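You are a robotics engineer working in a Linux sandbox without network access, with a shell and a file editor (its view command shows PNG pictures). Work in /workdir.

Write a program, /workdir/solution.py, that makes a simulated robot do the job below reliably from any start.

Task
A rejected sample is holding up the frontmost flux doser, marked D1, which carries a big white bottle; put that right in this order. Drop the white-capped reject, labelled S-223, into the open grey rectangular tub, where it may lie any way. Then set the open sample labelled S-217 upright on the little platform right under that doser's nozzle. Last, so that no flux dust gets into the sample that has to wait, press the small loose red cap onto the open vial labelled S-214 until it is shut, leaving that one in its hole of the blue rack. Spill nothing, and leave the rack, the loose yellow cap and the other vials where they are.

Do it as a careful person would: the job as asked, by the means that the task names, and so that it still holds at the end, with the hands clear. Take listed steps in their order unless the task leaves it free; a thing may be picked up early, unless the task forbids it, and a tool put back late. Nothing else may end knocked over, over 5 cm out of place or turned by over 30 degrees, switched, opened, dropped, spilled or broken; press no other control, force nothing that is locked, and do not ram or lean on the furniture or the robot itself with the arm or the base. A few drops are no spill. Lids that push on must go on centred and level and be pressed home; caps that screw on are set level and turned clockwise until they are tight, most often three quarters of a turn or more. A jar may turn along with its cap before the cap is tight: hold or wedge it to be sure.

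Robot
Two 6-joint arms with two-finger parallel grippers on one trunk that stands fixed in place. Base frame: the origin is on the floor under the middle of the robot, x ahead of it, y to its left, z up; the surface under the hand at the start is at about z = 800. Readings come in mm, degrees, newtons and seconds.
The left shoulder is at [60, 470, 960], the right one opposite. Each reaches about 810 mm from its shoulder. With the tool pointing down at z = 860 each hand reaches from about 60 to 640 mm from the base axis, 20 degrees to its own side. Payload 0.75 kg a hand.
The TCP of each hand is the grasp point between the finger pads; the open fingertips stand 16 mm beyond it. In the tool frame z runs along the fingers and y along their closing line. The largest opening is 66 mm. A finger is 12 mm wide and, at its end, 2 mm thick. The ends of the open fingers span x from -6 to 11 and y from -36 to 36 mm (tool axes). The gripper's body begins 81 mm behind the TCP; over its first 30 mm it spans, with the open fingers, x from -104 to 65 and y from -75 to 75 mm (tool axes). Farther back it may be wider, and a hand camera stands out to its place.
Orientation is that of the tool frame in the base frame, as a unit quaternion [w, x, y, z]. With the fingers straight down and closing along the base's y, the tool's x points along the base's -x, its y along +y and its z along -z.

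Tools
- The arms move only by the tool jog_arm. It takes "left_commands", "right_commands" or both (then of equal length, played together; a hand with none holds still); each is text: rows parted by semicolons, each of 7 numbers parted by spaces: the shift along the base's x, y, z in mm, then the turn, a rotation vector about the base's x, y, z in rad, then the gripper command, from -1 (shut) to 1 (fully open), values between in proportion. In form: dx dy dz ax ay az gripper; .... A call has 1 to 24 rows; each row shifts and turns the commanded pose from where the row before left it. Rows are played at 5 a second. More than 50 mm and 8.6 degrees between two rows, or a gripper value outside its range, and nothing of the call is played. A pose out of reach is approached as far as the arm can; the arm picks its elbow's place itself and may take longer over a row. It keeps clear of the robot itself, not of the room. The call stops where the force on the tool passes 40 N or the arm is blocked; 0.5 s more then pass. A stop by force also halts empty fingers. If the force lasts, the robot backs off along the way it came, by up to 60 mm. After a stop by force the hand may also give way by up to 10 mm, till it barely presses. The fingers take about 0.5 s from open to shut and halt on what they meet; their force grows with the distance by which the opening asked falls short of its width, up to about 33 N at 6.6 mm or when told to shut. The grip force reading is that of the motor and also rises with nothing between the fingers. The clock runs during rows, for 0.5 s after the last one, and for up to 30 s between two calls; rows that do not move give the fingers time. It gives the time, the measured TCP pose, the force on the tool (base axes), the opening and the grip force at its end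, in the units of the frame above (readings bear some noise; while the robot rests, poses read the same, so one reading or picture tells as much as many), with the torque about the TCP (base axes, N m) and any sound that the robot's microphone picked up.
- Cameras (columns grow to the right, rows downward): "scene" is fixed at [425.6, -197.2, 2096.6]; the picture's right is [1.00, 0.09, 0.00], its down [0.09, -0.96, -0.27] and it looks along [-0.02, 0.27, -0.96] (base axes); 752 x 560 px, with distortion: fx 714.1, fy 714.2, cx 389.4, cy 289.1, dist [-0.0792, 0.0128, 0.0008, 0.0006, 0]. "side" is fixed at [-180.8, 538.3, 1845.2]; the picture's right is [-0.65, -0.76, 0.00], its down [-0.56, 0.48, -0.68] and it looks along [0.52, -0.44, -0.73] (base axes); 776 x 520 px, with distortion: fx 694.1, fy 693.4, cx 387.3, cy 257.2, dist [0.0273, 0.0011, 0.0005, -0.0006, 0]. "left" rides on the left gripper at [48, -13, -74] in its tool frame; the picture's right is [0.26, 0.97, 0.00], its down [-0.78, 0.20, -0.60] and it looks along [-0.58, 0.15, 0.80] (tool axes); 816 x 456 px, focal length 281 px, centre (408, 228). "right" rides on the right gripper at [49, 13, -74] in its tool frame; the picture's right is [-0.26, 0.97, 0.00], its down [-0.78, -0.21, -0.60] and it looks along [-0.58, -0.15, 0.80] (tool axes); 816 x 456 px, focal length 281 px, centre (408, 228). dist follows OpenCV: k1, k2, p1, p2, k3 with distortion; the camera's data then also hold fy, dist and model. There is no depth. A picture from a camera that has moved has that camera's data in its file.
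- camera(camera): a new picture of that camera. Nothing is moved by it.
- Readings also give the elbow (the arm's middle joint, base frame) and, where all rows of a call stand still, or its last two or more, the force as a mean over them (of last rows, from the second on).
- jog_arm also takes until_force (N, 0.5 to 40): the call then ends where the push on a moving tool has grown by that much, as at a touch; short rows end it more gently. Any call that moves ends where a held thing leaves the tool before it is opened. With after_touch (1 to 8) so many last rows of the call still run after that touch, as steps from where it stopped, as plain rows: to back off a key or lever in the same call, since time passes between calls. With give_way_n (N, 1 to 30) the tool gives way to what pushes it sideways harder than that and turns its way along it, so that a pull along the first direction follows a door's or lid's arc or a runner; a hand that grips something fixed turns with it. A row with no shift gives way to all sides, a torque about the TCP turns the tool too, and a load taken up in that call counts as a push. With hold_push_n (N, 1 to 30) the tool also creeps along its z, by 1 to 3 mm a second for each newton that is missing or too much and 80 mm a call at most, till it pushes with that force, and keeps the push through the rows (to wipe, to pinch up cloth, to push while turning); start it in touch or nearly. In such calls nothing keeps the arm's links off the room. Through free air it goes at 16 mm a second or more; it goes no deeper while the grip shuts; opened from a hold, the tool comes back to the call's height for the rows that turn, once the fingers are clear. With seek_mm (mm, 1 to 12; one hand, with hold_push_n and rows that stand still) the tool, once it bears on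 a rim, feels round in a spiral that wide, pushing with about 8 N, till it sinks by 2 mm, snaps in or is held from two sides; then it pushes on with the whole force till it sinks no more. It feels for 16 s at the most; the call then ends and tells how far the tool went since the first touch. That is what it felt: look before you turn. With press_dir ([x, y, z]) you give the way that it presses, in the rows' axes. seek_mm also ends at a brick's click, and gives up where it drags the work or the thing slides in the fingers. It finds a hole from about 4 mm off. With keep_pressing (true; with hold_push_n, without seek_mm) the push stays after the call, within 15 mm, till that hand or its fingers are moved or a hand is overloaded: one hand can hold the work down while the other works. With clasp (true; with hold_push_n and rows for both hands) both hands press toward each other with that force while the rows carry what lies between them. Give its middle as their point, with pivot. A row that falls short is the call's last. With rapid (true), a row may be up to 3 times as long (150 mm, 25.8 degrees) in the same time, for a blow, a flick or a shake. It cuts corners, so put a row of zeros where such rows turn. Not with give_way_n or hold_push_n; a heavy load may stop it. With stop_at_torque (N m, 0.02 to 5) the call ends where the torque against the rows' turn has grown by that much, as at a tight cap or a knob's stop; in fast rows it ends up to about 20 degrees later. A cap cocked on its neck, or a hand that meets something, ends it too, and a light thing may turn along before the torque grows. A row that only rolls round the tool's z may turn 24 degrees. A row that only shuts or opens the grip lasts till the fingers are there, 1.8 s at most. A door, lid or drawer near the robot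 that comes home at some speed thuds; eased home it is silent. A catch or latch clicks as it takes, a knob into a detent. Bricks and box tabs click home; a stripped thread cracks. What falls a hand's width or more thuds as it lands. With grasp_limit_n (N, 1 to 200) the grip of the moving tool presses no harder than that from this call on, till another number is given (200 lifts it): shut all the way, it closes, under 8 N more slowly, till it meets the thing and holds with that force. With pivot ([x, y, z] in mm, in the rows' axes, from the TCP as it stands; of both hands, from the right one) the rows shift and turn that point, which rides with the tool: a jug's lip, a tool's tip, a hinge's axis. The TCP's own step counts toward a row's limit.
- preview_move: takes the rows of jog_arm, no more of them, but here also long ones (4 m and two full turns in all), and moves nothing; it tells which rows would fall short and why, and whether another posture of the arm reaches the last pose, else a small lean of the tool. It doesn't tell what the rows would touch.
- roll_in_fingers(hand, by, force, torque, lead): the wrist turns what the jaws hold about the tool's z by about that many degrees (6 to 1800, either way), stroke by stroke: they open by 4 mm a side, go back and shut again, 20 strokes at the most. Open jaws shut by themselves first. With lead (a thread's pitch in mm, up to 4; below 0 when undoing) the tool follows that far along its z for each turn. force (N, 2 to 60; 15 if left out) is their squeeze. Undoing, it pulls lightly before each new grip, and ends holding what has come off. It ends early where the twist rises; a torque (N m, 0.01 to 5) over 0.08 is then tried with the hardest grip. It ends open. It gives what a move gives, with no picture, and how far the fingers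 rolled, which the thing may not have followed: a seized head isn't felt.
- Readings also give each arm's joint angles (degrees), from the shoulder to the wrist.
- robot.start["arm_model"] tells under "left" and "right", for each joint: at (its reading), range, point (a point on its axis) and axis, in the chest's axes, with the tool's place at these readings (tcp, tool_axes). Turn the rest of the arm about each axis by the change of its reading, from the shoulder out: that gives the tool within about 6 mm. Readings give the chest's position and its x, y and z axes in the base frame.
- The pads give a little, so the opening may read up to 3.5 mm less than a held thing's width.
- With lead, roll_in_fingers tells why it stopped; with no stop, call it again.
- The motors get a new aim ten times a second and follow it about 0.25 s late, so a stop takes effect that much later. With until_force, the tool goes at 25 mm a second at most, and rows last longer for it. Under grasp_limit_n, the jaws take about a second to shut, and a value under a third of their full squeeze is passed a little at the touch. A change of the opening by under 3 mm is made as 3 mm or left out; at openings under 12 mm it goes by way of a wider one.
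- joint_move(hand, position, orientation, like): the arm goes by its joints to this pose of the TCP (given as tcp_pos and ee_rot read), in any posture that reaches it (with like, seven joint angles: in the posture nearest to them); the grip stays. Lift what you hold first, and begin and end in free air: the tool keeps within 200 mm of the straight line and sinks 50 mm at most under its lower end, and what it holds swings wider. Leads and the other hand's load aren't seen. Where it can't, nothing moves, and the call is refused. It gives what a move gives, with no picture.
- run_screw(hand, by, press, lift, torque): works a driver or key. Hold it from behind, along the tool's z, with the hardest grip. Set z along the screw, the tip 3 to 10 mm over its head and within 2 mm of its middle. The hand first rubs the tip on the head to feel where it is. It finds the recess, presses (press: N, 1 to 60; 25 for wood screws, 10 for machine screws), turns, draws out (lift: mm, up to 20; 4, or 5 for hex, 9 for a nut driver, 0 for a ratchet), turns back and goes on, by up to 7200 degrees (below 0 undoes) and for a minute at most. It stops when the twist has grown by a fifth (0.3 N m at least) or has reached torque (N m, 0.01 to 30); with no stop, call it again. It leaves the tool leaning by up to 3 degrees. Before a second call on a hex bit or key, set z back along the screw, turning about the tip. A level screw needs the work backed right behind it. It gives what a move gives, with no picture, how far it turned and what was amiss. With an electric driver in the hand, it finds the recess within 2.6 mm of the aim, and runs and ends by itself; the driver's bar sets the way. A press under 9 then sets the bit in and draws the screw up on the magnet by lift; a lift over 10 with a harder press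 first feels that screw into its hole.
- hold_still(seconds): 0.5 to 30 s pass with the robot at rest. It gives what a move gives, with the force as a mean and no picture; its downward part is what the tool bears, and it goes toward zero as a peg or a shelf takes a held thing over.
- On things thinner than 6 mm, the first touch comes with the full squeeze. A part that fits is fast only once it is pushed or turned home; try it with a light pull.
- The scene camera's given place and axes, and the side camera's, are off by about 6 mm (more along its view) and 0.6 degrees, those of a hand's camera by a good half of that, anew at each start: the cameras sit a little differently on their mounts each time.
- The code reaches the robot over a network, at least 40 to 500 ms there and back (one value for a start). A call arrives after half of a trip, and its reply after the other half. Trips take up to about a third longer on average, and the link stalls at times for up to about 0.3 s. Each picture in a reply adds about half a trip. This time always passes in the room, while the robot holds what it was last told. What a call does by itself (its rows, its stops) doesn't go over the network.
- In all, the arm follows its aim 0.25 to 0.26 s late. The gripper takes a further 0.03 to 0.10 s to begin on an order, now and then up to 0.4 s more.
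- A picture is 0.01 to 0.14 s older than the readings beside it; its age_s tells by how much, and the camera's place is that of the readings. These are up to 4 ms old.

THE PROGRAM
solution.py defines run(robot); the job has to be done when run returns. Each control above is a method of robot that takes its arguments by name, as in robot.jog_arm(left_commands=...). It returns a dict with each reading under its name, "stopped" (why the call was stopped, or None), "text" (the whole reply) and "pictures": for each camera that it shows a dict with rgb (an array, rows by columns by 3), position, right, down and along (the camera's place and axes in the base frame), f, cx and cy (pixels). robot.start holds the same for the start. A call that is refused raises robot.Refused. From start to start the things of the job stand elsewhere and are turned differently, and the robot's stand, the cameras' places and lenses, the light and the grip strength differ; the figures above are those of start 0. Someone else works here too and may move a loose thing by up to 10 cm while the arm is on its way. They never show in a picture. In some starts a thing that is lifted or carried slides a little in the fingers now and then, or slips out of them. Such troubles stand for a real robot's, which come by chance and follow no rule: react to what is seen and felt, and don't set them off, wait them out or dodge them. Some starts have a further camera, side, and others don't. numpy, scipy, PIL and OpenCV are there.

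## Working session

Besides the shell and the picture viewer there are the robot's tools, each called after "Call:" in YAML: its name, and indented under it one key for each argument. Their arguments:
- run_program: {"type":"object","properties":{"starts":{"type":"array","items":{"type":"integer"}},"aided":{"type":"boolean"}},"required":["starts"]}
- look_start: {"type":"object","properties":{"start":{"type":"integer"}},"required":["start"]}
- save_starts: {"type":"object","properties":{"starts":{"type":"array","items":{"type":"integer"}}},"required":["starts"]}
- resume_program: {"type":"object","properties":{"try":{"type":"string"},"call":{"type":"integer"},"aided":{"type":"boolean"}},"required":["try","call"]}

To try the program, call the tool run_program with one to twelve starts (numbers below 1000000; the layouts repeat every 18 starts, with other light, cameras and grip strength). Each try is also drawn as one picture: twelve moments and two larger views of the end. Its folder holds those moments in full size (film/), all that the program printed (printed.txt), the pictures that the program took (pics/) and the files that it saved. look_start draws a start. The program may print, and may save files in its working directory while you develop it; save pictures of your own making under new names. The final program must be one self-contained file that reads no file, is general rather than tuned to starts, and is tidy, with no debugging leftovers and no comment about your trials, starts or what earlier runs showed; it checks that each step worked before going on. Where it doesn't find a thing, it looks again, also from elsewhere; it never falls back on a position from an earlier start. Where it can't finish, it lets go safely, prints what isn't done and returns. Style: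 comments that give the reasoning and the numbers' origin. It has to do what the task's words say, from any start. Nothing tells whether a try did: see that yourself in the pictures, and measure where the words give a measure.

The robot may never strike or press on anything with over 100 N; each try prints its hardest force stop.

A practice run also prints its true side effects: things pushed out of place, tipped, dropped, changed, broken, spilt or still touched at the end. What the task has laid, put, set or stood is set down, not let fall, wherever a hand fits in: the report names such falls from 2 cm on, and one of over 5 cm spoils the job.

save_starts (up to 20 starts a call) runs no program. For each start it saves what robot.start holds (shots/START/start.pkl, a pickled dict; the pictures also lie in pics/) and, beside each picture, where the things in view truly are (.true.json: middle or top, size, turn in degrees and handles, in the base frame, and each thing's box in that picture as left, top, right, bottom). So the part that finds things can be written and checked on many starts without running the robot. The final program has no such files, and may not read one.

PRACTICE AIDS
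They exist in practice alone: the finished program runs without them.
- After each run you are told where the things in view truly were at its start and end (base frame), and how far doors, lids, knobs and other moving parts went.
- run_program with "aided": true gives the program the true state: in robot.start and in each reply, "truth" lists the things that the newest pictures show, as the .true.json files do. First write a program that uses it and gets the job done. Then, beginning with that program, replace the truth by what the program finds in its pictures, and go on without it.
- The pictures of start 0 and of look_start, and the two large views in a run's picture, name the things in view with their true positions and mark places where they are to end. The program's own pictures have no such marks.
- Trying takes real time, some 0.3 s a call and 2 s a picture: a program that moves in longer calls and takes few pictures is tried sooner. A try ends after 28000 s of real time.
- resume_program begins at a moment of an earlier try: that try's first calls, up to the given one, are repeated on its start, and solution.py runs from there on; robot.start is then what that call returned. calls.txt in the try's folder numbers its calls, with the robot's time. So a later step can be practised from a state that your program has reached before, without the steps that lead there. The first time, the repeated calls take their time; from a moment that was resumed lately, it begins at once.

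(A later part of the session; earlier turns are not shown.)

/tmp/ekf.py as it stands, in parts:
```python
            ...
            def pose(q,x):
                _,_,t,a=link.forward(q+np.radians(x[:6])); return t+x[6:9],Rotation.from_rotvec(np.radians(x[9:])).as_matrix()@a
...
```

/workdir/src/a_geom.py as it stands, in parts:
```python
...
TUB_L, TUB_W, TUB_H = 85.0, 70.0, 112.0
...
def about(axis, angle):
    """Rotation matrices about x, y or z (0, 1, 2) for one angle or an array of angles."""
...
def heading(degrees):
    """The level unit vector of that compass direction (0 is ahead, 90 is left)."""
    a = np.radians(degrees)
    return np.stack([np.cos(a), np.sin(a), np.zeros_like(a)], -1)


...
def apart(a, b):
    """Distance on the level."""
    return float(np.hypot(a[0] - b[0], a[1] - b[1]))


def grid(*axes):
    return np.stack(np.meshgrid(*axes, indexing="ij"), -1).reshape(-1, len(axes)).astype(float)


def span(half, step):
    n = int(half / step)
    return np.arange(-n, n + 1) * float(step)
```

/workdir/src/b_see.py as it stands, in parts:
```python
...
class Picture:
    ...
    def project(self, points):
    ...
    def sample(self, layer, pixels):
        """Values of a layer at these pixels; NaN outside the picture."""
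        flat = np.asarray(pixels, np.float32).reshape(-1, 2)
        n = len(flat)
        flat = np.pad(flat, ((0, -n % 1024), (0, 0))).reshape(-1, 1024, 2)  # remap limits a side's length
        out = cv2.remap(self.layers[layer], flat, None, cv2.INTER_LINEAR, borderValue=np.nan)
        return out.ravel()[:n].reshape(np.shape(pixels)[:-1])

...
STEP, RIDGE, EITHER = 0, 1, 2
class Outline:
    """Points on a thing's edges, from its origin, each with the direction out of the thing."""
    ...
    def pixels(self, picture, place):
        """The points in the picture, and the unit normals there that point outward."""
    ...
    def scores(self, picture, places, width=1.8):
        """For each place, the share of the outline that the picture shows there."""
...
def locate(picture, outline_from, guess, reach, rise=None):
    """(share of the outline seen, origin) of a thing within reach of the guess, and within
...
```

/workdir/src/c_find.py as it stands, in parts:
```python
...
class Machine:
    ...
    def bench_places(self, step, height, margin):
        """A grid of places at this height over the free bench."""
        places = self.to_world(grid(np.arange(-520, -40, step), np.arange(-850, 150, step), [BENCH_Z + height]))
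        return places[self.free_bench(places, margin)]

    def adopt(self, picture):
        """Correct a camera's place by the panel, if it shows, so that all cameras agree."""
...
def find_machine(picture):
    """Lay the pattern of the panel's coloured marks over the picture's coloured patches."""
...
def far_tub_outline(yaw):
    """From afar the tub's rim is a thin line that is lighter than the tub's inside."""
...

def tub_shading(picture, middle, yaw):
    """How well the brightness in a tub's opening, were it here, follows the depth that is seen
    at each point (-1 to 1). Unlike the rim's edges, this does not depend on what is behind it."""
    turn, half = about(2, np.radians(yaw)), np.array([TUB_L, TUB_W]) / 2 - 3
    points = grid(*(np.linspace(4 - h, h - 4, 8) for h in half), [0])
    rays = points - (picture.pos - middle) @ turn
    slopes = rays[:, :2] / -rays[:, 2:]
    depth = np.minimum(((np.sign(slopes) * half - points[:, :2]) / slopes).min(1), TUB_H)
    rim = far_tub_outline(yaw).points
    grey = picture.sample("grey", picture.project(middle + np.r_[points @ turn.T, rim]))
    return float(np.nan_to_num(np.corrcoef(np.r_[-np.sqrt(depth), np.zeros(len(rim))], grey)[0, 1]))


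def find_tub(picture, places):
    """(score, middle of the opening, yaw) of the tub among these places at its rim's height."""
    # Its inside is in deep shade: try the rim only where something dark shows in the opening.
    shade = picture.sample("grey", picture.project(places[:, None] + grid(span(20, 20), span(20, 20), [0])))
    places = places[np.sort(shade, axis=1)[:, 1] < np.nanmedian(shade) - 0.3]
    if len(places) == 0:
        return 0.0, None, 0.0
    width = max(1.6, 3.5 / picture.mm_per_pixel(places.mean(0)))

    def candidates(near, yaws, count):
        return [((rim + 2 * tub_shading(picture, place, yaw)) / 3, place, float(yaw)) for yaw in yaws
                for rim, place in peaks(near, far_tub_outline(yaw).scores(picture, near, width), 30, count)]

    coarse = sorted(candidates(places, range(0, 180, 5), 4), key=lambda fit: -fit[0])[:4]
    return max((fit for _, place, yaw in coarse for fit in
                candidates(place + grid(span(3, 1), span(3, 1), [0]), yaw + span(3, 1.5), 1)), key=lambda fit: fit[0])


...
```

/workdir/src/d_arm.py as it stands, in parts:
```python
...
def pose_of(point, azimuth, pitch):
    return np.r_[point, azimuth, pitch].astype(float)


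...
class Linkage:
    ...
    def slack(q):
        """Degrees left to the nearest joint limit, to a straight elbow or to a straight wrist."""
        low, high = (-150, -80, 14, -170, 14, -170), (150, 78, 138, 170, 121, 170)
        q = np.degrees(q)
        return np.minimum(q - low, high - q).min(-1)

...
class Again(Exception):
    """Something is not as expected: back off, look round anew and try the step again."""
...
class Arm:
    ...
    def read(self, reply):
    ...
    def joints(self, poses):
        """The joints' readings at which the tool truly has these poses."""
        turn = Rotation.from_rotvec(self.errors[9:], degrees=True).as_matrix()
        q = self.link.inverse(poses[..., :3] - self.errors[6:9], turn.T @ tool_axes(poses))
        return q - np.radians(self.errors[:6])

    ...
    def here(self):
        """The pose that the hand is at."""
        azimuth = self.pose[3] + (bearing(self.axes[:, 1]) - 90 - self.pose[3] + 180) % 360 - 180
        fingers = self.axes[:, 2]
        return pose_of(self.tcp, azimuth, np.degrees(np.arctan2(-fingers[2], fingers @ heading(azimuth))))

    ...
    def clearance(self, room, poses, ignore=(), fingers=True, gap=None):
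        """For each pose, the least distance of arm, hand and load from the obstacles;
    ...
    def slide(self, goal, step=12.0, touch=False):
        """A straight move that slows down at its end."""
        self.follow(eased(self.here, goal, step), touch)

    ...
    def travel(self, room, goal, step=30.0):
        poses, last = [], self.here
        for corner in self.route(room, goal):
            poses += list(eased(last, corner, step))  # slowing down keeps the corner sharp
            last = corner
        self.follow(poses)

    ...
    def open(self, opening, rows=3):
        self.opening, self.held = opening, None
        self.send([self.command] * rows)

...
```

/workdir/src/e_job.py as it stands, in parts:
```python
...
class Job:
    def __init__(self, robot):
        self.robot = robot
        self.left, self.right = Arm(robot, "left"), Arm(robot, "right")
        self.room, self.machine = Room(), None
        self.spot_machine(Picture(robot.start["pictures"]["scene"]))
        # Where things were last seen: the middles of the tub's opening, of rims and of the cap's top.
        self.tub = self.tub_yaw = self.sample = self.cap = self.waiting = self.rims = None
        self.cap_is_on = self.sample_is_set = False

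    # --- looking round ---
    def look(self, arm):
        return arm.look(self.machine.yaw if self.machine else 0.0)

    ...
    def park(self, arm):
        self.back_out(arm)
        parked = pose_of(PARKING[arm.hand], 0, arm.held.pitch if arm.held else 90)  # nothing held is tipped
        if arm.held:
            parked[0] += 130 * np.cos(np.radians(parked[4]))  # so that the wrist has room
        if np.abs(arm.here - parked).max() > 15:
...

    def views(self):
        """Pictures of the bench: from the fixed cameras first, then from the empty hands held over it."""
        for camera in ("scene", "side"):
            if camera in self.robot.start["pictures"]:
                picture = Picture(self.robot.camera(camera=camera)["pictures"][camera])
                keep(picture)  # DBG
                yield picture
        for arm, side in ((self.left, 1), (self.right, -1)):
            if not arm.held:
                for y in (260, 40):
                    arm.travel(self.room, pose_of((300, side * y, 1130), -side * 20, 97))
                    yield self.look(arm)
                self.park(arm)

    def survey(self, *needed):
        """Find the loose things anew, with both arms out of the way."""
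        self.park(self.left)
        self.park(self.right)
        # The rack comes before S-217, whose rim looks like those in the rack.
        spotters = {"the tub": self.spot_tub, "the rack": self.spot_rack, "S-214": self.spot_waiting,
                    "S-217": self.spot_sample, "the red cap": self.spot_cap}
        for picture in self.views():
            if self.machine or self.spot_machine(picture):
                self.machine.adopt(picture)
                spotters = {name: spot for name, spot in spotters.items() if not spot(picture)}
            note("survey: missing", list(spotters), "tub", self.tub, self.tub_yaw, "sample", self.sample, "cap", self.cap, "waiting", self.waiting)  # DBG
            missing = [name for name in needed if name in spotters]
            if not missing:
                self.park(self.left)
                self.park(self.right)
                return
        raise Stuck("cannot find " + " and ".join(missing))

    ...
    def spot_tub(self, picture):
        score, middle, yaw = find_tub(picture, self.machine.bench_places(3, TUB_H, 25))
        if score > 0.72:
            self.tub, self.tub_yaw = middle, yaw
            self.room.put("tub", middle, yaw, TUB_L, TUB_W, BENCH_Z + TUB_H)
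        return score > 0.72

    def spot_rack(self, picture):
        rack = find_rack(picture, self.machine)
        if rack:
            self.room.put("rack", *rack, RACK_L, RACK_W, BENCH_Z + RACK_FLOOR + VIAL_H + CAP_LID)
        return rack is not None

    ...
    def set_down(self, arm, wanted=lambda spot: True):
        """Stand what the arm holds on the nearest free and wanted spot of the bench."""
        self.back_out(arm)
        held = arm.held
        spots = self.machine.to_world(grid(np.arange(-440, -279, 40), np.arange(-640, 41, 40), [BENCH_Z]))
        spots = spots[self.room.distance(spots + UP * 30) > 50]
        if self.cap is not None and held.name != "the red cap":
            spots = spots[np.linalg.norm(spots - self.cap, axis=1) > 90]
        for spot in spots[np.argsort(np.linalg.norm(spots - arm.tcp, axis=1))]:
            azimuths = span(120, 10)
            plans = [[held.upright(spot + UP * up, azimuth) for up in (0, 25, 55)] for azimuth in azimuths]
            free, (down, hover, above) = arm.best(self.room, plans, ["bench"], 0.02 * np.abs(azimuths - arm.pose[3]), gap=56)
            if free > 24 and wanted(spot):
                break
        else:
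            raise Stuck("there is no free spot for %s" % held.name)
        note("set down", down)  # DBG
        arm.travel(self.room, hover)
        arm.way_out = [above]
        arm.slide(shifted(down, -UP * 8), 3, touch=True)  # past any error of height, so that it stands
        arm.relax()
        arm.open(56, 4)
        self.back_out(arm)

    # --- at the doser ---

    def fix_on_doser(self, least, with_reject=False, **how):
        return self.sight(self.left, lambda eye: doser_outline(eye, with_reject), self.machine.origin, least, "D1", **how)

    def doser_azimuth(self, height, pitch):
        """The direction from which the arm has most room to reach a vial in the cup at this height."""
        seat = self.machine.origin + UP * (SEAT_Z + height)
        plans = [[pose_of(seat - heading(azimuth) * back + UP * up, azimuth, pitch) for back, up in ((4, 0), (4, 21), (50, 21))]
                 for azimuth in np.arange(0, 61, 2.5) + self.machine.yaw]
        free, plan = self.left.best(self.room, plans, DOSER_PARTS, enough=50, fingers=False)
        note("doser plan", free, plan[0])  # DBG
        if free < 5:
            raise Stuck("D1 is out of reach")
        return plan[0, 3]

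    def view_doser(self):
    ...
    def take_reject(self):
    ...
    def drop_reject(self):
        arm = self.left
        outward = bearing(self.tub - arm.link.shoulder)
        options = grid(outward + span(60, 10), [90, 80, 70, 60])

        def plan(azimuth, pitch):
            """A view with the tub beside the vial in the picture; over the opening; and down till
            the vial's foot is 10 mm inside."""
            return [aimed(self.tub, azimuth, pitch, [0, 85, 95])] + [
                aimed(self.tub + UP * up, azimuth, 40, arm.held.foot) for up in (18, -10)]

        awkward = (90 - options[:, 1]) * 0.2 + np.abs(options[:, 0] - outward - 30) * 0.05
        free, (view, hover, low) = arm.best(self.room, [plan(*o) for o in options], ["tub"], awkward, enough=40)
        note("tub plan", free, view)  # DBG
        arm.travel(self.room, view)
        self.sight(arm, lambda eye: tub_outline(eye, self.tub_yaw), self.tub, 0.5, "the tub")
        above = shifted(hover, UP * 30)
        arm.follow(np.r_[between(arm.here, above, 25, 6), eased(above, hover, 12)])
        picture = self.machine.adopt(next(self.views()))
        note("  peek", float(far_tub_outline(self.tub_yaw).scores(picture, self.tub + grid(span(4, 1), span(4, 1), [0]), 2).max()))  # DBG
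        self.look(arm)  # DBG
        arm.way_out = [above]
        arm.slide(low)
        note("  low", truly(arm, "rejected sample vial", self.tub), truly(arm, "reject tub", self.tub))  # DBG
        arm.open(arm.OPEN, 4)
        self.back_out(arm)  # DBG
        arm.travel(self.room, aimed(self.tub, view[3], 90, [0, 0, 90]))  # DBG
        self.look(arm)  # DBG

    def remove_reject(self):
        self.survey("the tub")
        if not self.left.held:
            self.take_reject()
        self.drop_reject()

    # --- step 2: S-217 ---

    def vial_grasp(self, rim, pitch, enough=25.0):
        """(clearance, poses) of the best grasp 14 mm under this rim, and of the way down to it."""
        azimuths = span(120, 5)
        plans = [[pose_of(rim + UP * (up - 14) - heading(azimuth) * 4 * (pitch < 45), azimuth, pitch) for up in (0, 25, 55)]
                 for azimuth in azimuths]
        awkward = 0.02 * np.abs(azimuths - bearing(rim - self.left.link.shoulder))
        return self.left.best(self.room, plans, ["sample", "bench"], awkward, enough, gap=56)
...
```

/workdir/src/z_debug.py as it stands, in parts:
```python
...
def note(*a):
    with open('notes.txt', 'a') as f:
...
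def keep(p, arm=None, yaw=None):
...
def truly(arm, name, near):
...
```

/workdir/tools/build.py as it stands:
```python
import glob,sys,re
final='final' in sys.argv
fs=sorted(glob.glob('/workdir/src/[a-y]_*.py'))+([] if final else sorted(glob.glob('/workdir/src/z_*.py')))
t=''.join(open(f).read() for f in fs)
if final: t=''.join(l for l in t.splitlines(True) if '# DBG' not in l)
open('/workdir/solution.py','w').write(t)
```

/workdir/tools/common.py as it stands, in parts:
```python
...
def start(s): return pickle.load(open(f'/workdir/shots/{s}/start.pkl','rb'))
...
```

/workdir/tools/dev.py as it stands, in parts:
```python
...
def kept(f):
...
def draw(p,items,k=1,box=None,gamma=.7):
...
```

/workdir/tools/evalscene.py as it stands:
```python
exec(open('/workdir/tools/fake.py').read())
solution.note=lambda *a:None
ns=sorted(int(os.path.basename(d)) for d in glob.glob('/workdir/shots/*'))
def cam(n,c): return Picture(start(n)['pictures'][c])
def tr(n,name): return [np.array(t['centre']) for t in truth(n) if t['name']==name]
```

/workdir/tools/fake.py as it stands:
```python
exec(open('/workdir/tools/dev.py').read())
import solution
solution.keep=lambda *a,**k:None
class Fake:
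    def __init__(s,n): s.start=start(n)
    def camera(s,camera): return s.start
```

View /workdir/view/a.png

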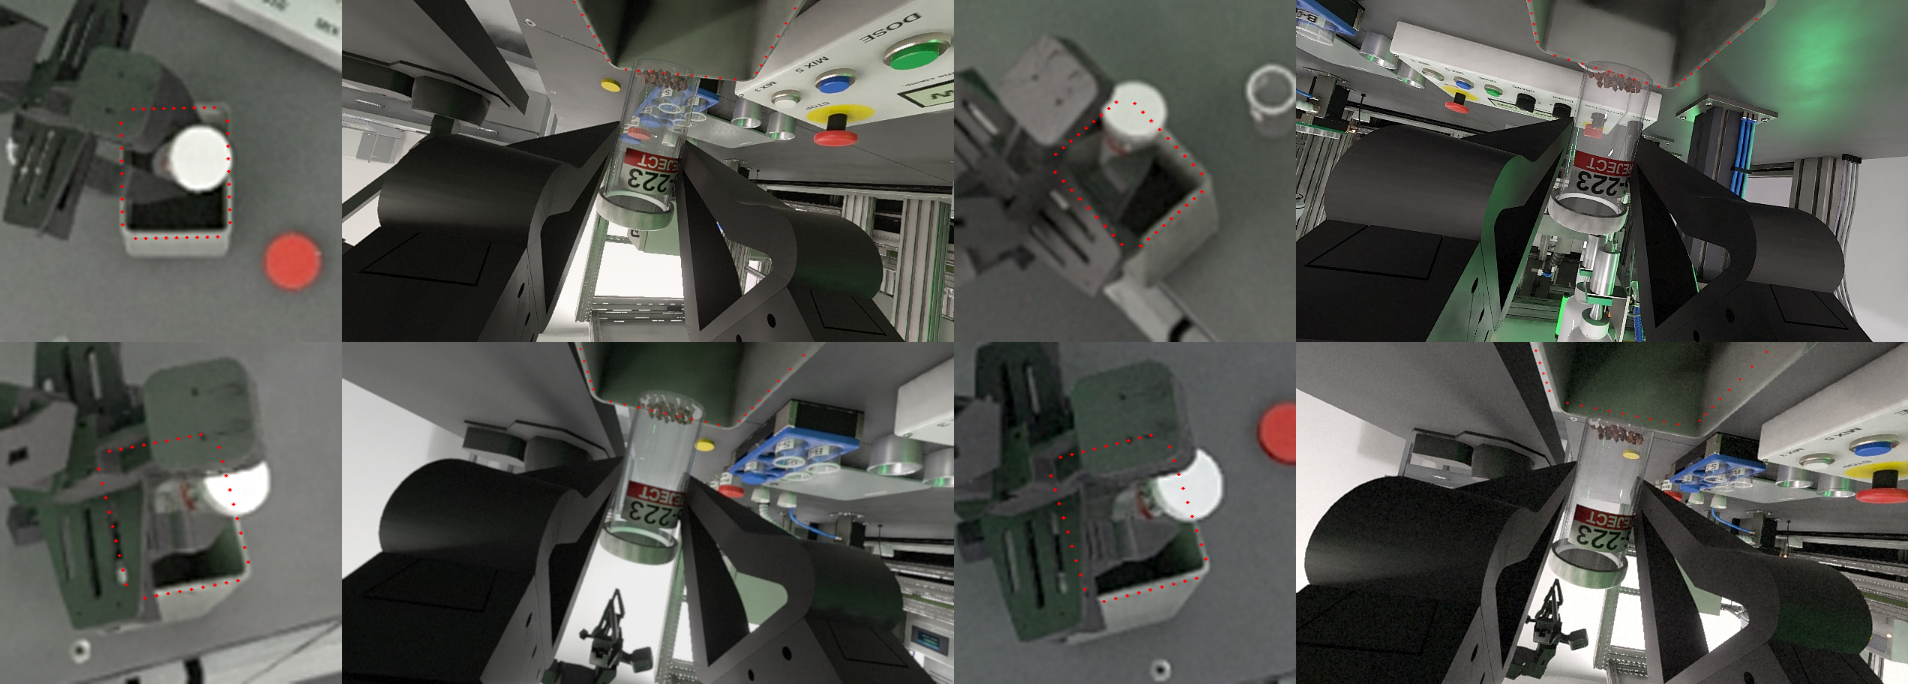

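```bash
cd /workdir && cat > /tmp/v.py <<'E'
exec(open('/workdir/tools/dev.py').read())
import re
def rim_only(p,tub,yaw,full,mode):
    o=Outline(full=full)
    for side in range(4):
        out, along = heading(yaw + 90 * side), heading(yaw + 90 * side + 90)
        far, half = (TUB_L / 2, TUB_W / 2)[::1 if side % 2 == 0 else -1]
        end = along * (half - 7)
        if mode in (0,2): o.line(out*far-end,out*far+end,out,12,EITHER)
        if mode in (1,2): o.line(out*(far-3)-end,out*(far-3)+end,-out,12,STEP)
    k=np.isfinite(p.sample('grey',p.project(o.points+tub)))
    o.points,o.along,o.out,o.kind=o.points[k],o.along[k],o.out[k],o.kind[k]
    return o
rng=np.random.default_rng(0)
for r in sorted(glob.glob('runs/021_*')+glob.glob('runs/023_*')):
    fs=sorted(glob.glob(r+'/k*drop_reject.pkl'))
    if len(fs)<2: continue
    m=re.search(r'tub \[(.*?)\] (\S+)',open(r+'/notes.txt').read()); tub=np.array(m[1].split(),float); yaw=float(m[2])
    p=kept(fs[1] if '021' in r else fs[2])[0]
    line=r[5:]
    for mode,full in ((0,.1),(1,.1),(2,.1),(2,.2)):
        s,pl=locate(p,lambda e:rim_only(p,tub,yaw,full,mode),tub,8,5)
        fa=[]
        for k in range(12):
            t2=tub+heading(30.0*k)*rng.uniform(25,70)
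            o=rim_only(p,t2,yaw,full,mode)
            if len(o.points)>10: fa.append(locate(p,lambda e:rim_only(p,t2,yaw,full,mode),t2,8,5)[0])
        line+=' | %.2f %4.1f f%.2f'%(s,np.linalg.norm(pl-tub),max(fa))
    print(line)
E
python3 /tmp/v.py
```

```text
021_start22669 | 0.73 10.1 f0.75 | 0.68  4.1 f0.54 | 0.51  3.3 f0.51 | 0.47  3.4 f0.43
021_start26004 | 0.76  4.2 f0.68 | 0.66  2.5 f0.77 | 0.55  1.2 f0.57 | 0.52  1.2 f0.48
021_start27338 | 0.78  3.4 f0.70 | 0.58  3.0 f0.75 | 0.62  2.9 f0.51 | 0.64  2.8 f0.39
023_start100 | 0.90  5.7 f0.58 | 0.80  5.0 f0.48 | 0.68  5.2 f0.49 | 0.62  7.2 f0.41
023_start102 | 0.87  4.0 f0.57 | 0.83  3.1 f0.84 | 0.72  2.6 f0.57 | 0.66  2.3 f0.53
023_start103 | 0.88  6.8 f0.64 | 0.75  8.7 f0.47 | 0.65  8.1 f0.57 | 0.57  8.1 f0.39
023_start104 | 0.83  7.3 f0.66 | 0.76  2.8 f0.43 | 0.67  4.4 f0.49 | 0.65  4.3 f0.36
023_start105 | 0.75  3.8 f0.65 | 0.66  3.5 f0.56 | 0.53  3.1 f0.54 | 0.51  3.2 f0.37
023_start106 | 0.90  7.4 f0.60 | 0.90  5.6 f0.52 | 0.74  6.5 f0.47 | 0.65  1.1 f0.32
023_start107 | 0.97  7.7 f0.71 | 1.00  9.0 f0.58 | 0.70  8.3 f0.56 | 0.61  9.6 f0.42
```

```bash
cd /workdir && cat > /tmp/v.py <<'E'
exec(open('/workdir/tools/dev.py').read())
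import re
np.set_printoptions(precision=2)
rng=np.random.default_rng(0)
def unchanged(a,b,tub,yaw,shift=np.zeros(3)):
    # profiles across the rim
    o=far_tub_outline(yaw); 
    uv,n=o.pixels(a,tub); uv2,n2=o.pixels(b,tub+shift)
    t=span(4,1)[:,None,None]
    A=a.sample('grey',uv+t*n); B=b.sample('grey',uv2+t*n2)
    A=A-A.mean(0); B=B-B.mean(0)
    return np.mean(np.linalg.norm(A-B,axis=0)<0.35*np.linalg.norm(A,axis=0))
for r in sorted(glob.glob('runs/023_*')):
    fs=sorted(glob.glob(r+'/k*drop_reject.pkl'))
    if len(fs)<2: continue
    m=re.search(r'tub \[(.*?)\] (\S+)',open(r+'/notes.txt').read()); tub=np.array(m[1].split(),float); yaw=float(m[2])
    p=kept(fs[1])[0]; a=kept(r+'/k001_survey.pkl')[0]; p.pos,p.axes=a.pos,a.axes
    sh=heading(rng.uniform(0,360,300))*rng.uniform(15,100,(300,1))
    s=far_tub_outline(yaw).scores(p,tub[None],2); f=far_tub_outline(yaw).scores(p,tub+sh,2)
    print(r[5:],s,np.percentile(f,[50,95,99]),'| %.2f'%unchanged(a,p,tub,yaw),np.percentile([unchanged(a,p,tub,yaw,x) for x in sh],[50,95,99,100]))
E
python3 /tmp/v.py
```

```text
023_start100 [0.48] [-0.09  0.04  0.12] | 0.42 [0.   0.03 0.11 0.17]
023_start102 [0.31] [-0.1   0.07  0.14] | 0.17 [0.   0.03 0.08 0.14]
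023_start103 [0.51] [-0.08  0.06  0.11] | 0.47 [0.   0.   0.08 0.11]
023_start104 [0.28] [-0.09  0.08  0.17] | 0.28 [0.   0.03 0.06 0.08]
023_start105 [0.47] [-0.08  0.06  0.17] | 0.36 [0.   0.   0.06 0.11]
023_start106 [0.25] [-0.1   0.06  0.22] | 0.25 [0.   0.03 0.06 0.14]
023_start107 [0.2] [-0.08  0.06  0.13] | 0.33 [0.   0.03 0.08 0.11]
```

```bash
cd /workdir && cat > /tmp/v.py <<'E'
exec(open('/workdir/tools/dev.py').read())
import re
np.set_printoptions(precision=2)
ims=[]
for r in sorted(glob.glob('runs/019_*')+glob.glob('runs/021_*')+glob.glob('runs/023_*')+glob.glob('runs/018_*')):
    fs=sorted(glob.glob(r+'/k*survey.pkl'))
    if len(fs)<2 or '101' in r: continue
    a=kept(fs[0])[0]; b=kept(fs[1])[0]
    if b.rgb.shape!=a.rgb.shape: continue
    m=find_machine(a); s,tub,yaw=find_tub(a,m.bench_places(3,TUB_H,25)); s2=find_tub(b,m.bench_places(3,TUB_H,25))[0]
    u=a.project(tub).astype(int); box=(u[0]-36,u[1]-36,u[0]+36,u[1]+36)
    pts=tub+grid(span(34,2),span(27,2),[0])@about(2,np.radians(yaw)).T
    d=b.sample('grey',b.project(pts))-a.sample('grey',a.project(pts))-np.median(b.layers['grey']-a.layers['grey'])
    print(r[5:],'%.2f %.2f'%(s,s2),'share>0.3: %.2f'%np.mean(d>0.3),'max %.2f'%d.max())
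    ims.append(np.hstack([draw(a,[],2,box),draw(b,[],2,box)]))
while len(ims)%5: ims.append(ims[0]*0)
cv2.imwrite('view/a.png',np.vstack([np.hstack(ims[i:i+5]) for i in range(0,len(ims),5)]))
E
python3 /tmp/v.py
```

```text
018_start73 0.97 0.78 share>0.3: 0.42 max 1.37
018_start74 0.94 0.73 share>0.3: 0.27 max 1.39
018_start75 0.98 0.80 share>0.3: 0.30 max 1.54
018_start76 0.94 0.76 share>0.3: 0.32 max 1.62
018_start77 0.95 0.81 share>0.3: 0.16 max 1.50
018_start78 0.98 0.75 share>0.3: 0.37 max 1.48
018_start80 0.97 0.76 share>0.3: 0.32 max 1.51
018_start82 0.97 0.73 share>0.3: 0.36 max 1.50
019_start18000 0.96 0.76 share>0.3: 0.31 max 1.52
019_start18667 0.97 0.73 share>0.3: 0.39 max 1.64
019_start19334 0.98 0.76 share>0.3: 0.28 max 1.39
019_start20001 0.97 0.72 share>0.3: 0.30 max 1.41
019_start20668 0.99 0.78 share>0.3: 0.33 max 1.67
019_start21335 0.97 0.84 share>0.3: 0.20 max 1.48
019_start22002 0.93 0.64 share>0.3: 0.36 max 1.69
019_start22669 0.97 0.77 share>0.3: 0.33 max 1.57
019_start23336 0.98 0.76 share>0.3: 0.39 max 1.64
019_start26004 0.98 0.70 share>0.3: 0.44 max 1.87
019_start27338 0.95 0.81 share>0.3: 0.39 max 1.60
019_start28005 0.96 0.70 share>0.3: 0.37 max 1.62
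021_start22669 0.97 0.78 share>0.3: 0.34 max 1.56
021_start26004 0.98 0.61 share>0.3: 0.26 max 1.79
021_start27338 0.94 0.81 share>0.3: 0.37 max 1.62
023_start100 0.98 0.76 share>0.3: 0.35 max 1.55
023_start102 0.95 0.84 share>0.3: 0.32 max 1.47
```

View /workdir/view/a.png

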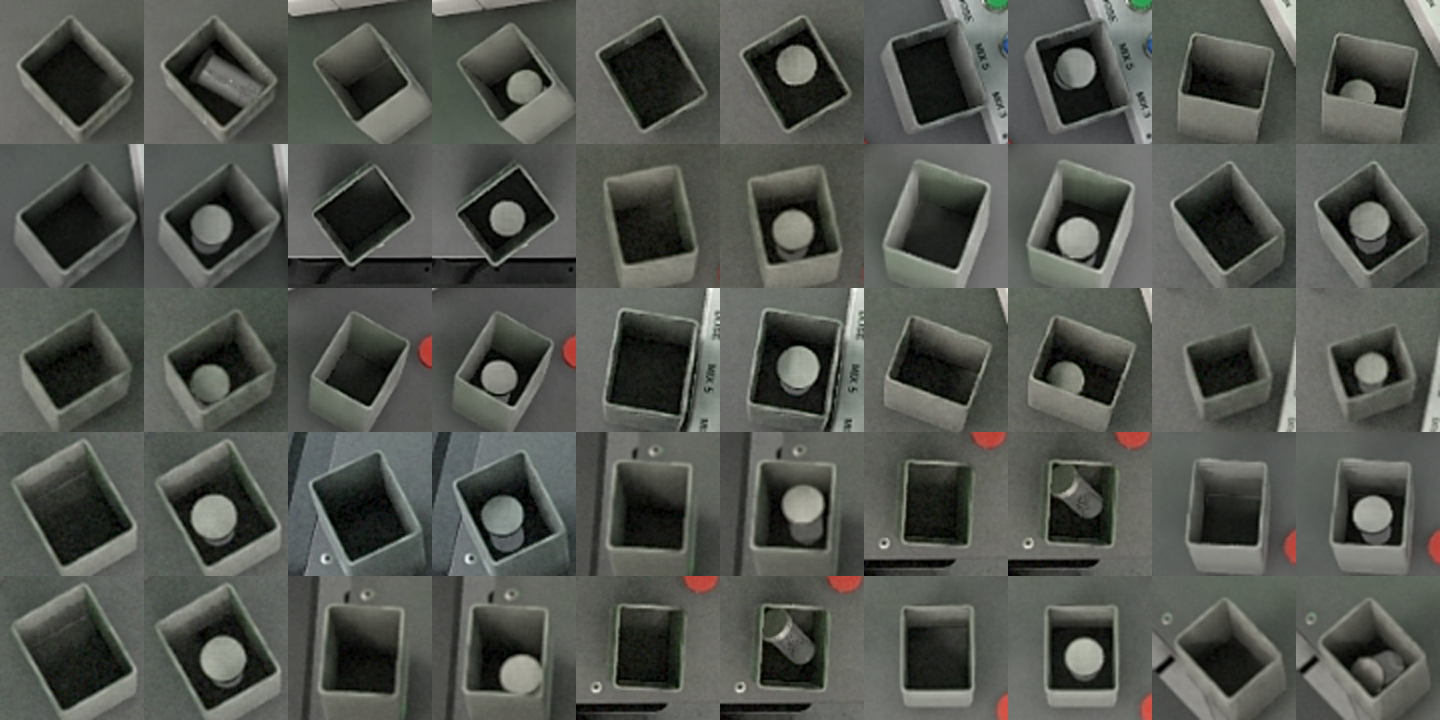

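```bash
cd /workdir && python3 - <<'E'
p='src/c_find.py'; s=open(p).read()
old=s[s.index('def tub_shading('):s.index('def find_tub(')]
new='''def tub_shade(picture, middle, yaw):
    """(expected, seen) brightness, from the rim's, of points in the opening of a tub that stood here.
    The deeper the wall that shows at a point, the darker it is; the floor is darkest."""
    turn, half = about(2, np.radians(yaw)), np.array([TUB_L, TUB_W]) / 2 - 3
    points = grid(*(np.linspace(4 - h, h - 4, 10) for h in half), [0])
    rays = points - (picture.pos - middle) @ turn
    slopes = rays[:, :2] / -rays[:, 2:]
    depth = np.minimum(((np.sign(slopes) * half - points[:, :2]) / slopes).min(1), TUB_H)
    rim = picture.sample("grey", picture.project(middle + far_tub_outline(yaw).points))
    grey = picture.sample("grey", picture.project(middle + points @ turn.T))
    return np.r_[-1.2 * np.sqrt(depth / TUB_H), 0 * rim], np.r_[grey, rim] - np.median(rim)


def tub_likeness(picture, middle, yaw, filled):
    """How well the shade fits (-1 to 1). Unlike the rim's edges it does not depend on what lies behind."""
    expected, seen = tub_shade(picture, middle, yaw)
    use = np.argsort(seen - expected)[:int(len(seen) * (0.75 if filled else 1))]  # a vial inside is brighter
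    return float(np.nan_to_num(np.corrcoef(expected[use], seen[use])[0, 1]))


'''
s=s.replace(old,new).replace('def find_tub(picture, places):','def find_tub(picture, places, filled):').replace('tub_shading(picture, place, yaw)','tub_likeness(picture, place, yaw, filled)')
open(p,'w').write(s)
E
python3 tools/build.py; cat > /tmp/v.py <<'E'
exec(open('/workdir/tools/evalscene.py').read())
np.set_printoptions(precision=2)
def fill(p,tub,yaw):
    e,s=tub_shade(p,tub,yaw); k=e<-0.7
    r=(s-e)[k]; r=r-np.percentile(r,15)
    return np.array([np.mean(r>0.6),np.mean(r>0.8),np.percentile(r,95)])
for r in sorted(glob.glob('runs/019_*')+glob.glob('runs/021_*')+glob.glob('runs/023_*')+glob.glob('runs/018_*')):
    fs=sorted(glob.glob(r+'/k*survey.pkl'))
    if len(fs)<2 or '101' in r: continue
    a=kept(fs[0])[0]; b=kept(fs[1])[0]
    m=find_machine(a); pl=m.bench_places(3,TUB_H,25); s,tub,yaw=find_tub(a,pl,False); s2,t2,y2=find_tub(b,pl,True)
    s3=find_tub(b,pl[np.linalg.norm(pl-tub,axis=1)>70],True)[0]
    print(r[5:],'%.2f %.2f false %.2f  d %.1f %.1f'%(s,s2,s3,apart(tub,t2),y2-yaw),fill(a,tub,yaw),fill(b,t2,y2))
E
python3 /tmp/v.py
```

```text
018_start73 0.97 0.95 false 0.68  d 0.0 0.0 [0.   0.   0.37] [0.38 0.32 1.28]
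018_start74 0.94 0.95 false 0.67  d 0.0 0.0 [0.   0.   0.42] [0.31 0.28 1.43]
018_start75 0.98 0.99 false 0.67  d 1.4 -1.0 [0.  0.  0.4] [0.23 0.21 1.52]
018_start76 0.94 0.95 false 0.69  d 0.0 0.0 [0.   0.   0.32] [0.24 0.21 1.53]
018_start77 0.95 0.95 false 0.70  d 1.0 1.5 [0.   0.   0.52] [0.16 0.15 1.4 ]
018_start78 0.98 0.98 false 0.65  d 0.0 0.0 [0.   0.   0.33] [0.31 0.3  1.49]
018_start80 0.97 0.99 false 0.65  d 1.0 1.5 [0.02 0.   0.45] [0.23 0.21 1.54]
018_start82 0.97 0.96 false 0.65  d 1.0 -0.5 [0.   0.   0.35] [0.31 0.26 1.54]
019_start18000 0.96 0.97 false 0.59  d 0.0 1.5 [0.   0.   0.51] [0.32 0.25 1.68]
019_start18667 0.97 0.98 false 0.64  d 0.0 0.0 [0.   0.   0.47] [0.35 0.31 1.59]
019_start19334 0.97 0.97 false 0.63  d 1.0 -1.5 [0.  0.  0.4] [0.32 0.28 1.42]
019_start20001 0.96 0.98 false 0.63  d 0.0 0.0 [0.   0.   0.41] [0.36 0.31 1.56]
019_start20668 0.99 0.99 false 0.62  d 0.0 0.0 [0.   0.   0.27] [0.26 0.24 1.68]
019_start21335 0.96 0.98 false 0.68  d 0.0 0.0 [0.   0.   0.46] [0.19 0.16 1.44]
019_start22002 0.93 0.94 false 0.59  d 1.0 0.0 [0.01 0.   0.41] [0.4  0.36 1.6 ]
019_start22669 0.96 0.98 false 0.65  d 0.0 0.0 [0.   0.   0.46] [0.29 0.26 1.58]
019_start23336 0.98 0.98 false 0.59  d 1.0 1.0 [0.   0.   0.35] [0.42 0.39 1.61]
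019_start26004 0.98 0.97 false 0.53  d 2.0 1.5 [0.   0.   0.41] [0.4  0.38 1.7 ]
019_start27338 0.94 0.96 false 0.61  d 0.0 181.0 [0.04 0.   0.56] [0.4  0.22 1.07]
019_start28005 0.95 0.96 false 0.64  d 1.0 0.0 [0.   0.   0.48] [0.37 0.31 1.55]
021_start22669 0.96 0.98 false 0.59  d 0.0 -179.5 [0.   0.   0.47] [0.27 0.23 1.53]
021_start26004 0.97 0.92 false 0.53  d 1.4 -1.5 [0.  0.  0.4] [0.33 0.33 1.76]
021_start27338 0.94 0.96 false 0.59  d 0.0 0.0 [0.04 0.   0.57] [0.39 0.24 1.04]
023_start100 0.97 0.98 false 0.71  d 1.4 1.5 [0.   0.   0.41] [0.33 0.26 1.63]
023_start102 0.95 0.96 false 0.66  d 0.0 1.0 [0.03 0.   0.6 ] [0.35 0.26 1.18]
```

```bash
cd /workdir && python3 - <<'E'
p='src/c_find.py'; s=open(p).read()
s=s.replace('''def find_tub(picture, places, filled):''','''def tub_is_filled(picture, middle, yaw):
    """Whether something light shows deep in the tub. The reject fills a sixth or more of the dark part."""
    expected, seen = tub_shade(picture, middle, yaw)
    lighter = (seen - expected)[expected < -0.7]
    return len(lighter) > 15 and np.mean(lighter > np.percentile(lighter, 15) + 0.75) > 0.05


def find_tub(picture, places, filled):''')
open(p,'w').write(s)
p='src/e_job.py'; s=open(p).read()
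s=s.replace('''        self.cap_is_on = self.sample_is_set = False
''','''        self.reject_is_dropped = self.sample_is_set = self.cap_is_on = False
        self.hidden_tub = np.zeros(3)  # where the tub stood when the hand last hid all of it
''')
s=s.replace('''    def views(self):
        """Pictures of the bench: from the fixed cameras first, then from the empty hands held over it."""
        for camera in ("scene", "side"):
            if camera in self.robot.start["pictures"]:
                picture = Picture(self.robot.camera(camera=camera)["pictures"][camera])
                keep(picture)  # DBG
                yield picture
        for arm, side in ((self.left, 1), (self.right, -1)):
            if not arm.held:
                for y in (260, 40):
                    arm.travel(self.room, pose_of((300, side * y, 1130), -side * 20, 97))
                    yield self.look(arm)
                self.park(arm)
''','''    def fixed_view(self, camera="scene"):
        picture = Picture(self.robot.camera(camera=camera)["pictures"][camera])
        keep(picture)  # DBG
        return picture

    def views(self):
        """Pictures of the bench: from the fixed cameras first, then from the empty hands held over it."""
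        for camera in ("scene", "side"):
            if camera in self.robot.start["pictures"]:
                yield self.fixed_view(camera)
        for arm, side in ((self.left, 1), (self.right, -1)):
            if not arm.held:
                arm.open(arm.OPEN, 1)
                for x, y, pitch in ((240, 280, 80), (240, 90, 80), (330, 170, 95)):
                    arm.travel(self.room, pose_of((x, side * y, 1070), -side * 15, pitch))
                    yield self.look(arm)
                self.park(arm)
''')
s=s.replace('''        spotters = {"the tub": self.spot_tub, "the rack"''','''        spotters = {"the tub": self.spot_tub, "S-223 in the tub": self.spot_dropped, "the rack"''')
s=s.replace('''self.spot_rack, "S-214": self.spot_waiting,
                    "S-217": self.spot_sample,''','''self.spot_rack,
                    "S-214": self.spot_waiting, "S-217": self.spot_sample,''')
s=s.replace('''self.machine.bench_places(3, TUB_H, 25))''','''self.machine.bench_places(3, TUB_H, 25), self.reject_is_dropped)''')
s=s.replace('''    def spot_rack(self''','''    def spot_dropped(self, picture):
        return self.reject_is_dropped and self.spot_tub(picture) and tub_is_filled(picture, self.tub, self.tub_yaw)

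    def spot_rack(self''')
old=s[s.index('        picture = self.machine.adopt(next(self.views()))'):s.index('    # --- step 2')]
new='''        arm.way_out = [above]
        # The hand now hides most of the tub from the fixed camera, but some of its rim shows, and
        # must not have moved. If the tub then turns out to stand where it stood, it was only hidden.
        shown = far_tub_outline(self.tub_yaw).scores(self.fixed_view(), self.tub[None], 2)[0]
        note("  peek", float(shown))  # DBG
        if shown < 0.12 and apart(self.tub, self.hidden_tub) > 5:
            self.hidden_tub = self.tub
            raise Again("the tub is not seen under the hand")
        arm.slide(low)
        note("  low", truly(arm, "rejected sample vial", self.tub), truly(arm, "reject tub", self.tub))  # DBG
        arm.open(arm.OPEN, 4)
        self.reject_is_dropped = True

    def remove_reject(self):
        if not self.reject_is_dropped:
            self.survey("the tub")
            if not self.left.held:
                self.take_reject()
            self.drop_reject()
        self.survey("S-223 in the tub")

'''
s=s.replace(old,new)
open(p,'w').write(s)
E
python3 tools/build.py; cat > tools/kin.py <<'E'
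# a kinematic stand-in: arms go exactly where they are told
exec(open('/workdir/tools/evalscene.py').read())
def teleport(self,poses,touch=False):
    self.pose=np.array(poses[-1],float); self.q=self.joints(self.pose); self.n=getattr(self,'n',0)+len(poses)
Arm.follow=teleport
Arm.send=lambda s,c:None
Arm.look=lambda s,y:None
E
cat > /tmp/t.py <<'E'
exec(open('/workdir/tools/kin.py').read())
for n in range(18):
    j=Job(Fake(n)); j.survey('the tub','S-217')
    o=[]
    for k,v in enumerate(j.views()):
        if k>1: a=j.left if k<5 else j.right; o.append((int(a.clearance(j.room,a.pose[None])[0]),int(a.link.slack(a.q))))
    print(n,o)
E
cd /tmp/w; python3 /tmp/t.py
```

```text
0 [(68, 36), (68, 33), (68, 21), (68, 36), (68, 33), (68, 21)]
1 [(68, 36), (68, 33), (68, 21), (68, 36), (68, 33), (68, 21)]
2 [(68, 36), (68, 33), (68, 21), (68, 36), (68, 33), (68, 21)]
3 [(68, 36), (68, 33), (59, 21), (68, 36), (68, 33), (68, 21)]
4 [(68, 36), (68, 33), (68, 21), (68, 36), (68, 33), (68, 21)]
5 [(68, 36), (68, 33), (68, 21), (68, 36), (68, 33), (68, 21)]
6 [(68, 36), (68, 33), (68, 21), (68, 36), (68, 33), (68, 21)]
7 [(68, 36), (68, 33), (68, 21), (68, 36), (68, 33), (68, 21)]
8 [(68, 36), (68, 33), (68, 21), (68, 36), (68, 33), (68, 21)]
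9 [(68, 36), (68, 33), (68, 21), (68, 36), (68, 33), (68, 21)]
10 [(68, 36), (68, 33), (68, 21), (68, 36), (68, 33), (68, 21)]
11 [(68, 36), (68, 33), (68, 21), (68, 36), (68, 33), (68, 21)]
12 [(68, 36), (68, 33), (68, 21), (68, 36), (68, 33), (68, 21)]
13 [(68, 36), (68, 33), (68, 21), (68, 36), (68, 33), (68, 21)]
14 [(68, 36), (68, 33), (68, 21), (68, 36), (68, 33), (68, 21)]
15 [(68, 36), (68, 33), (68, 21), (68, 36), (68, 33), (68, 21)]
16 [(68, 36), (68, 33), (68, 21), (68, 36), (68, 33), (68, 21)]
17 [(68, 36), (68, 33), (68, 21), (68, 36), (68, 33), (68, 21)]
```

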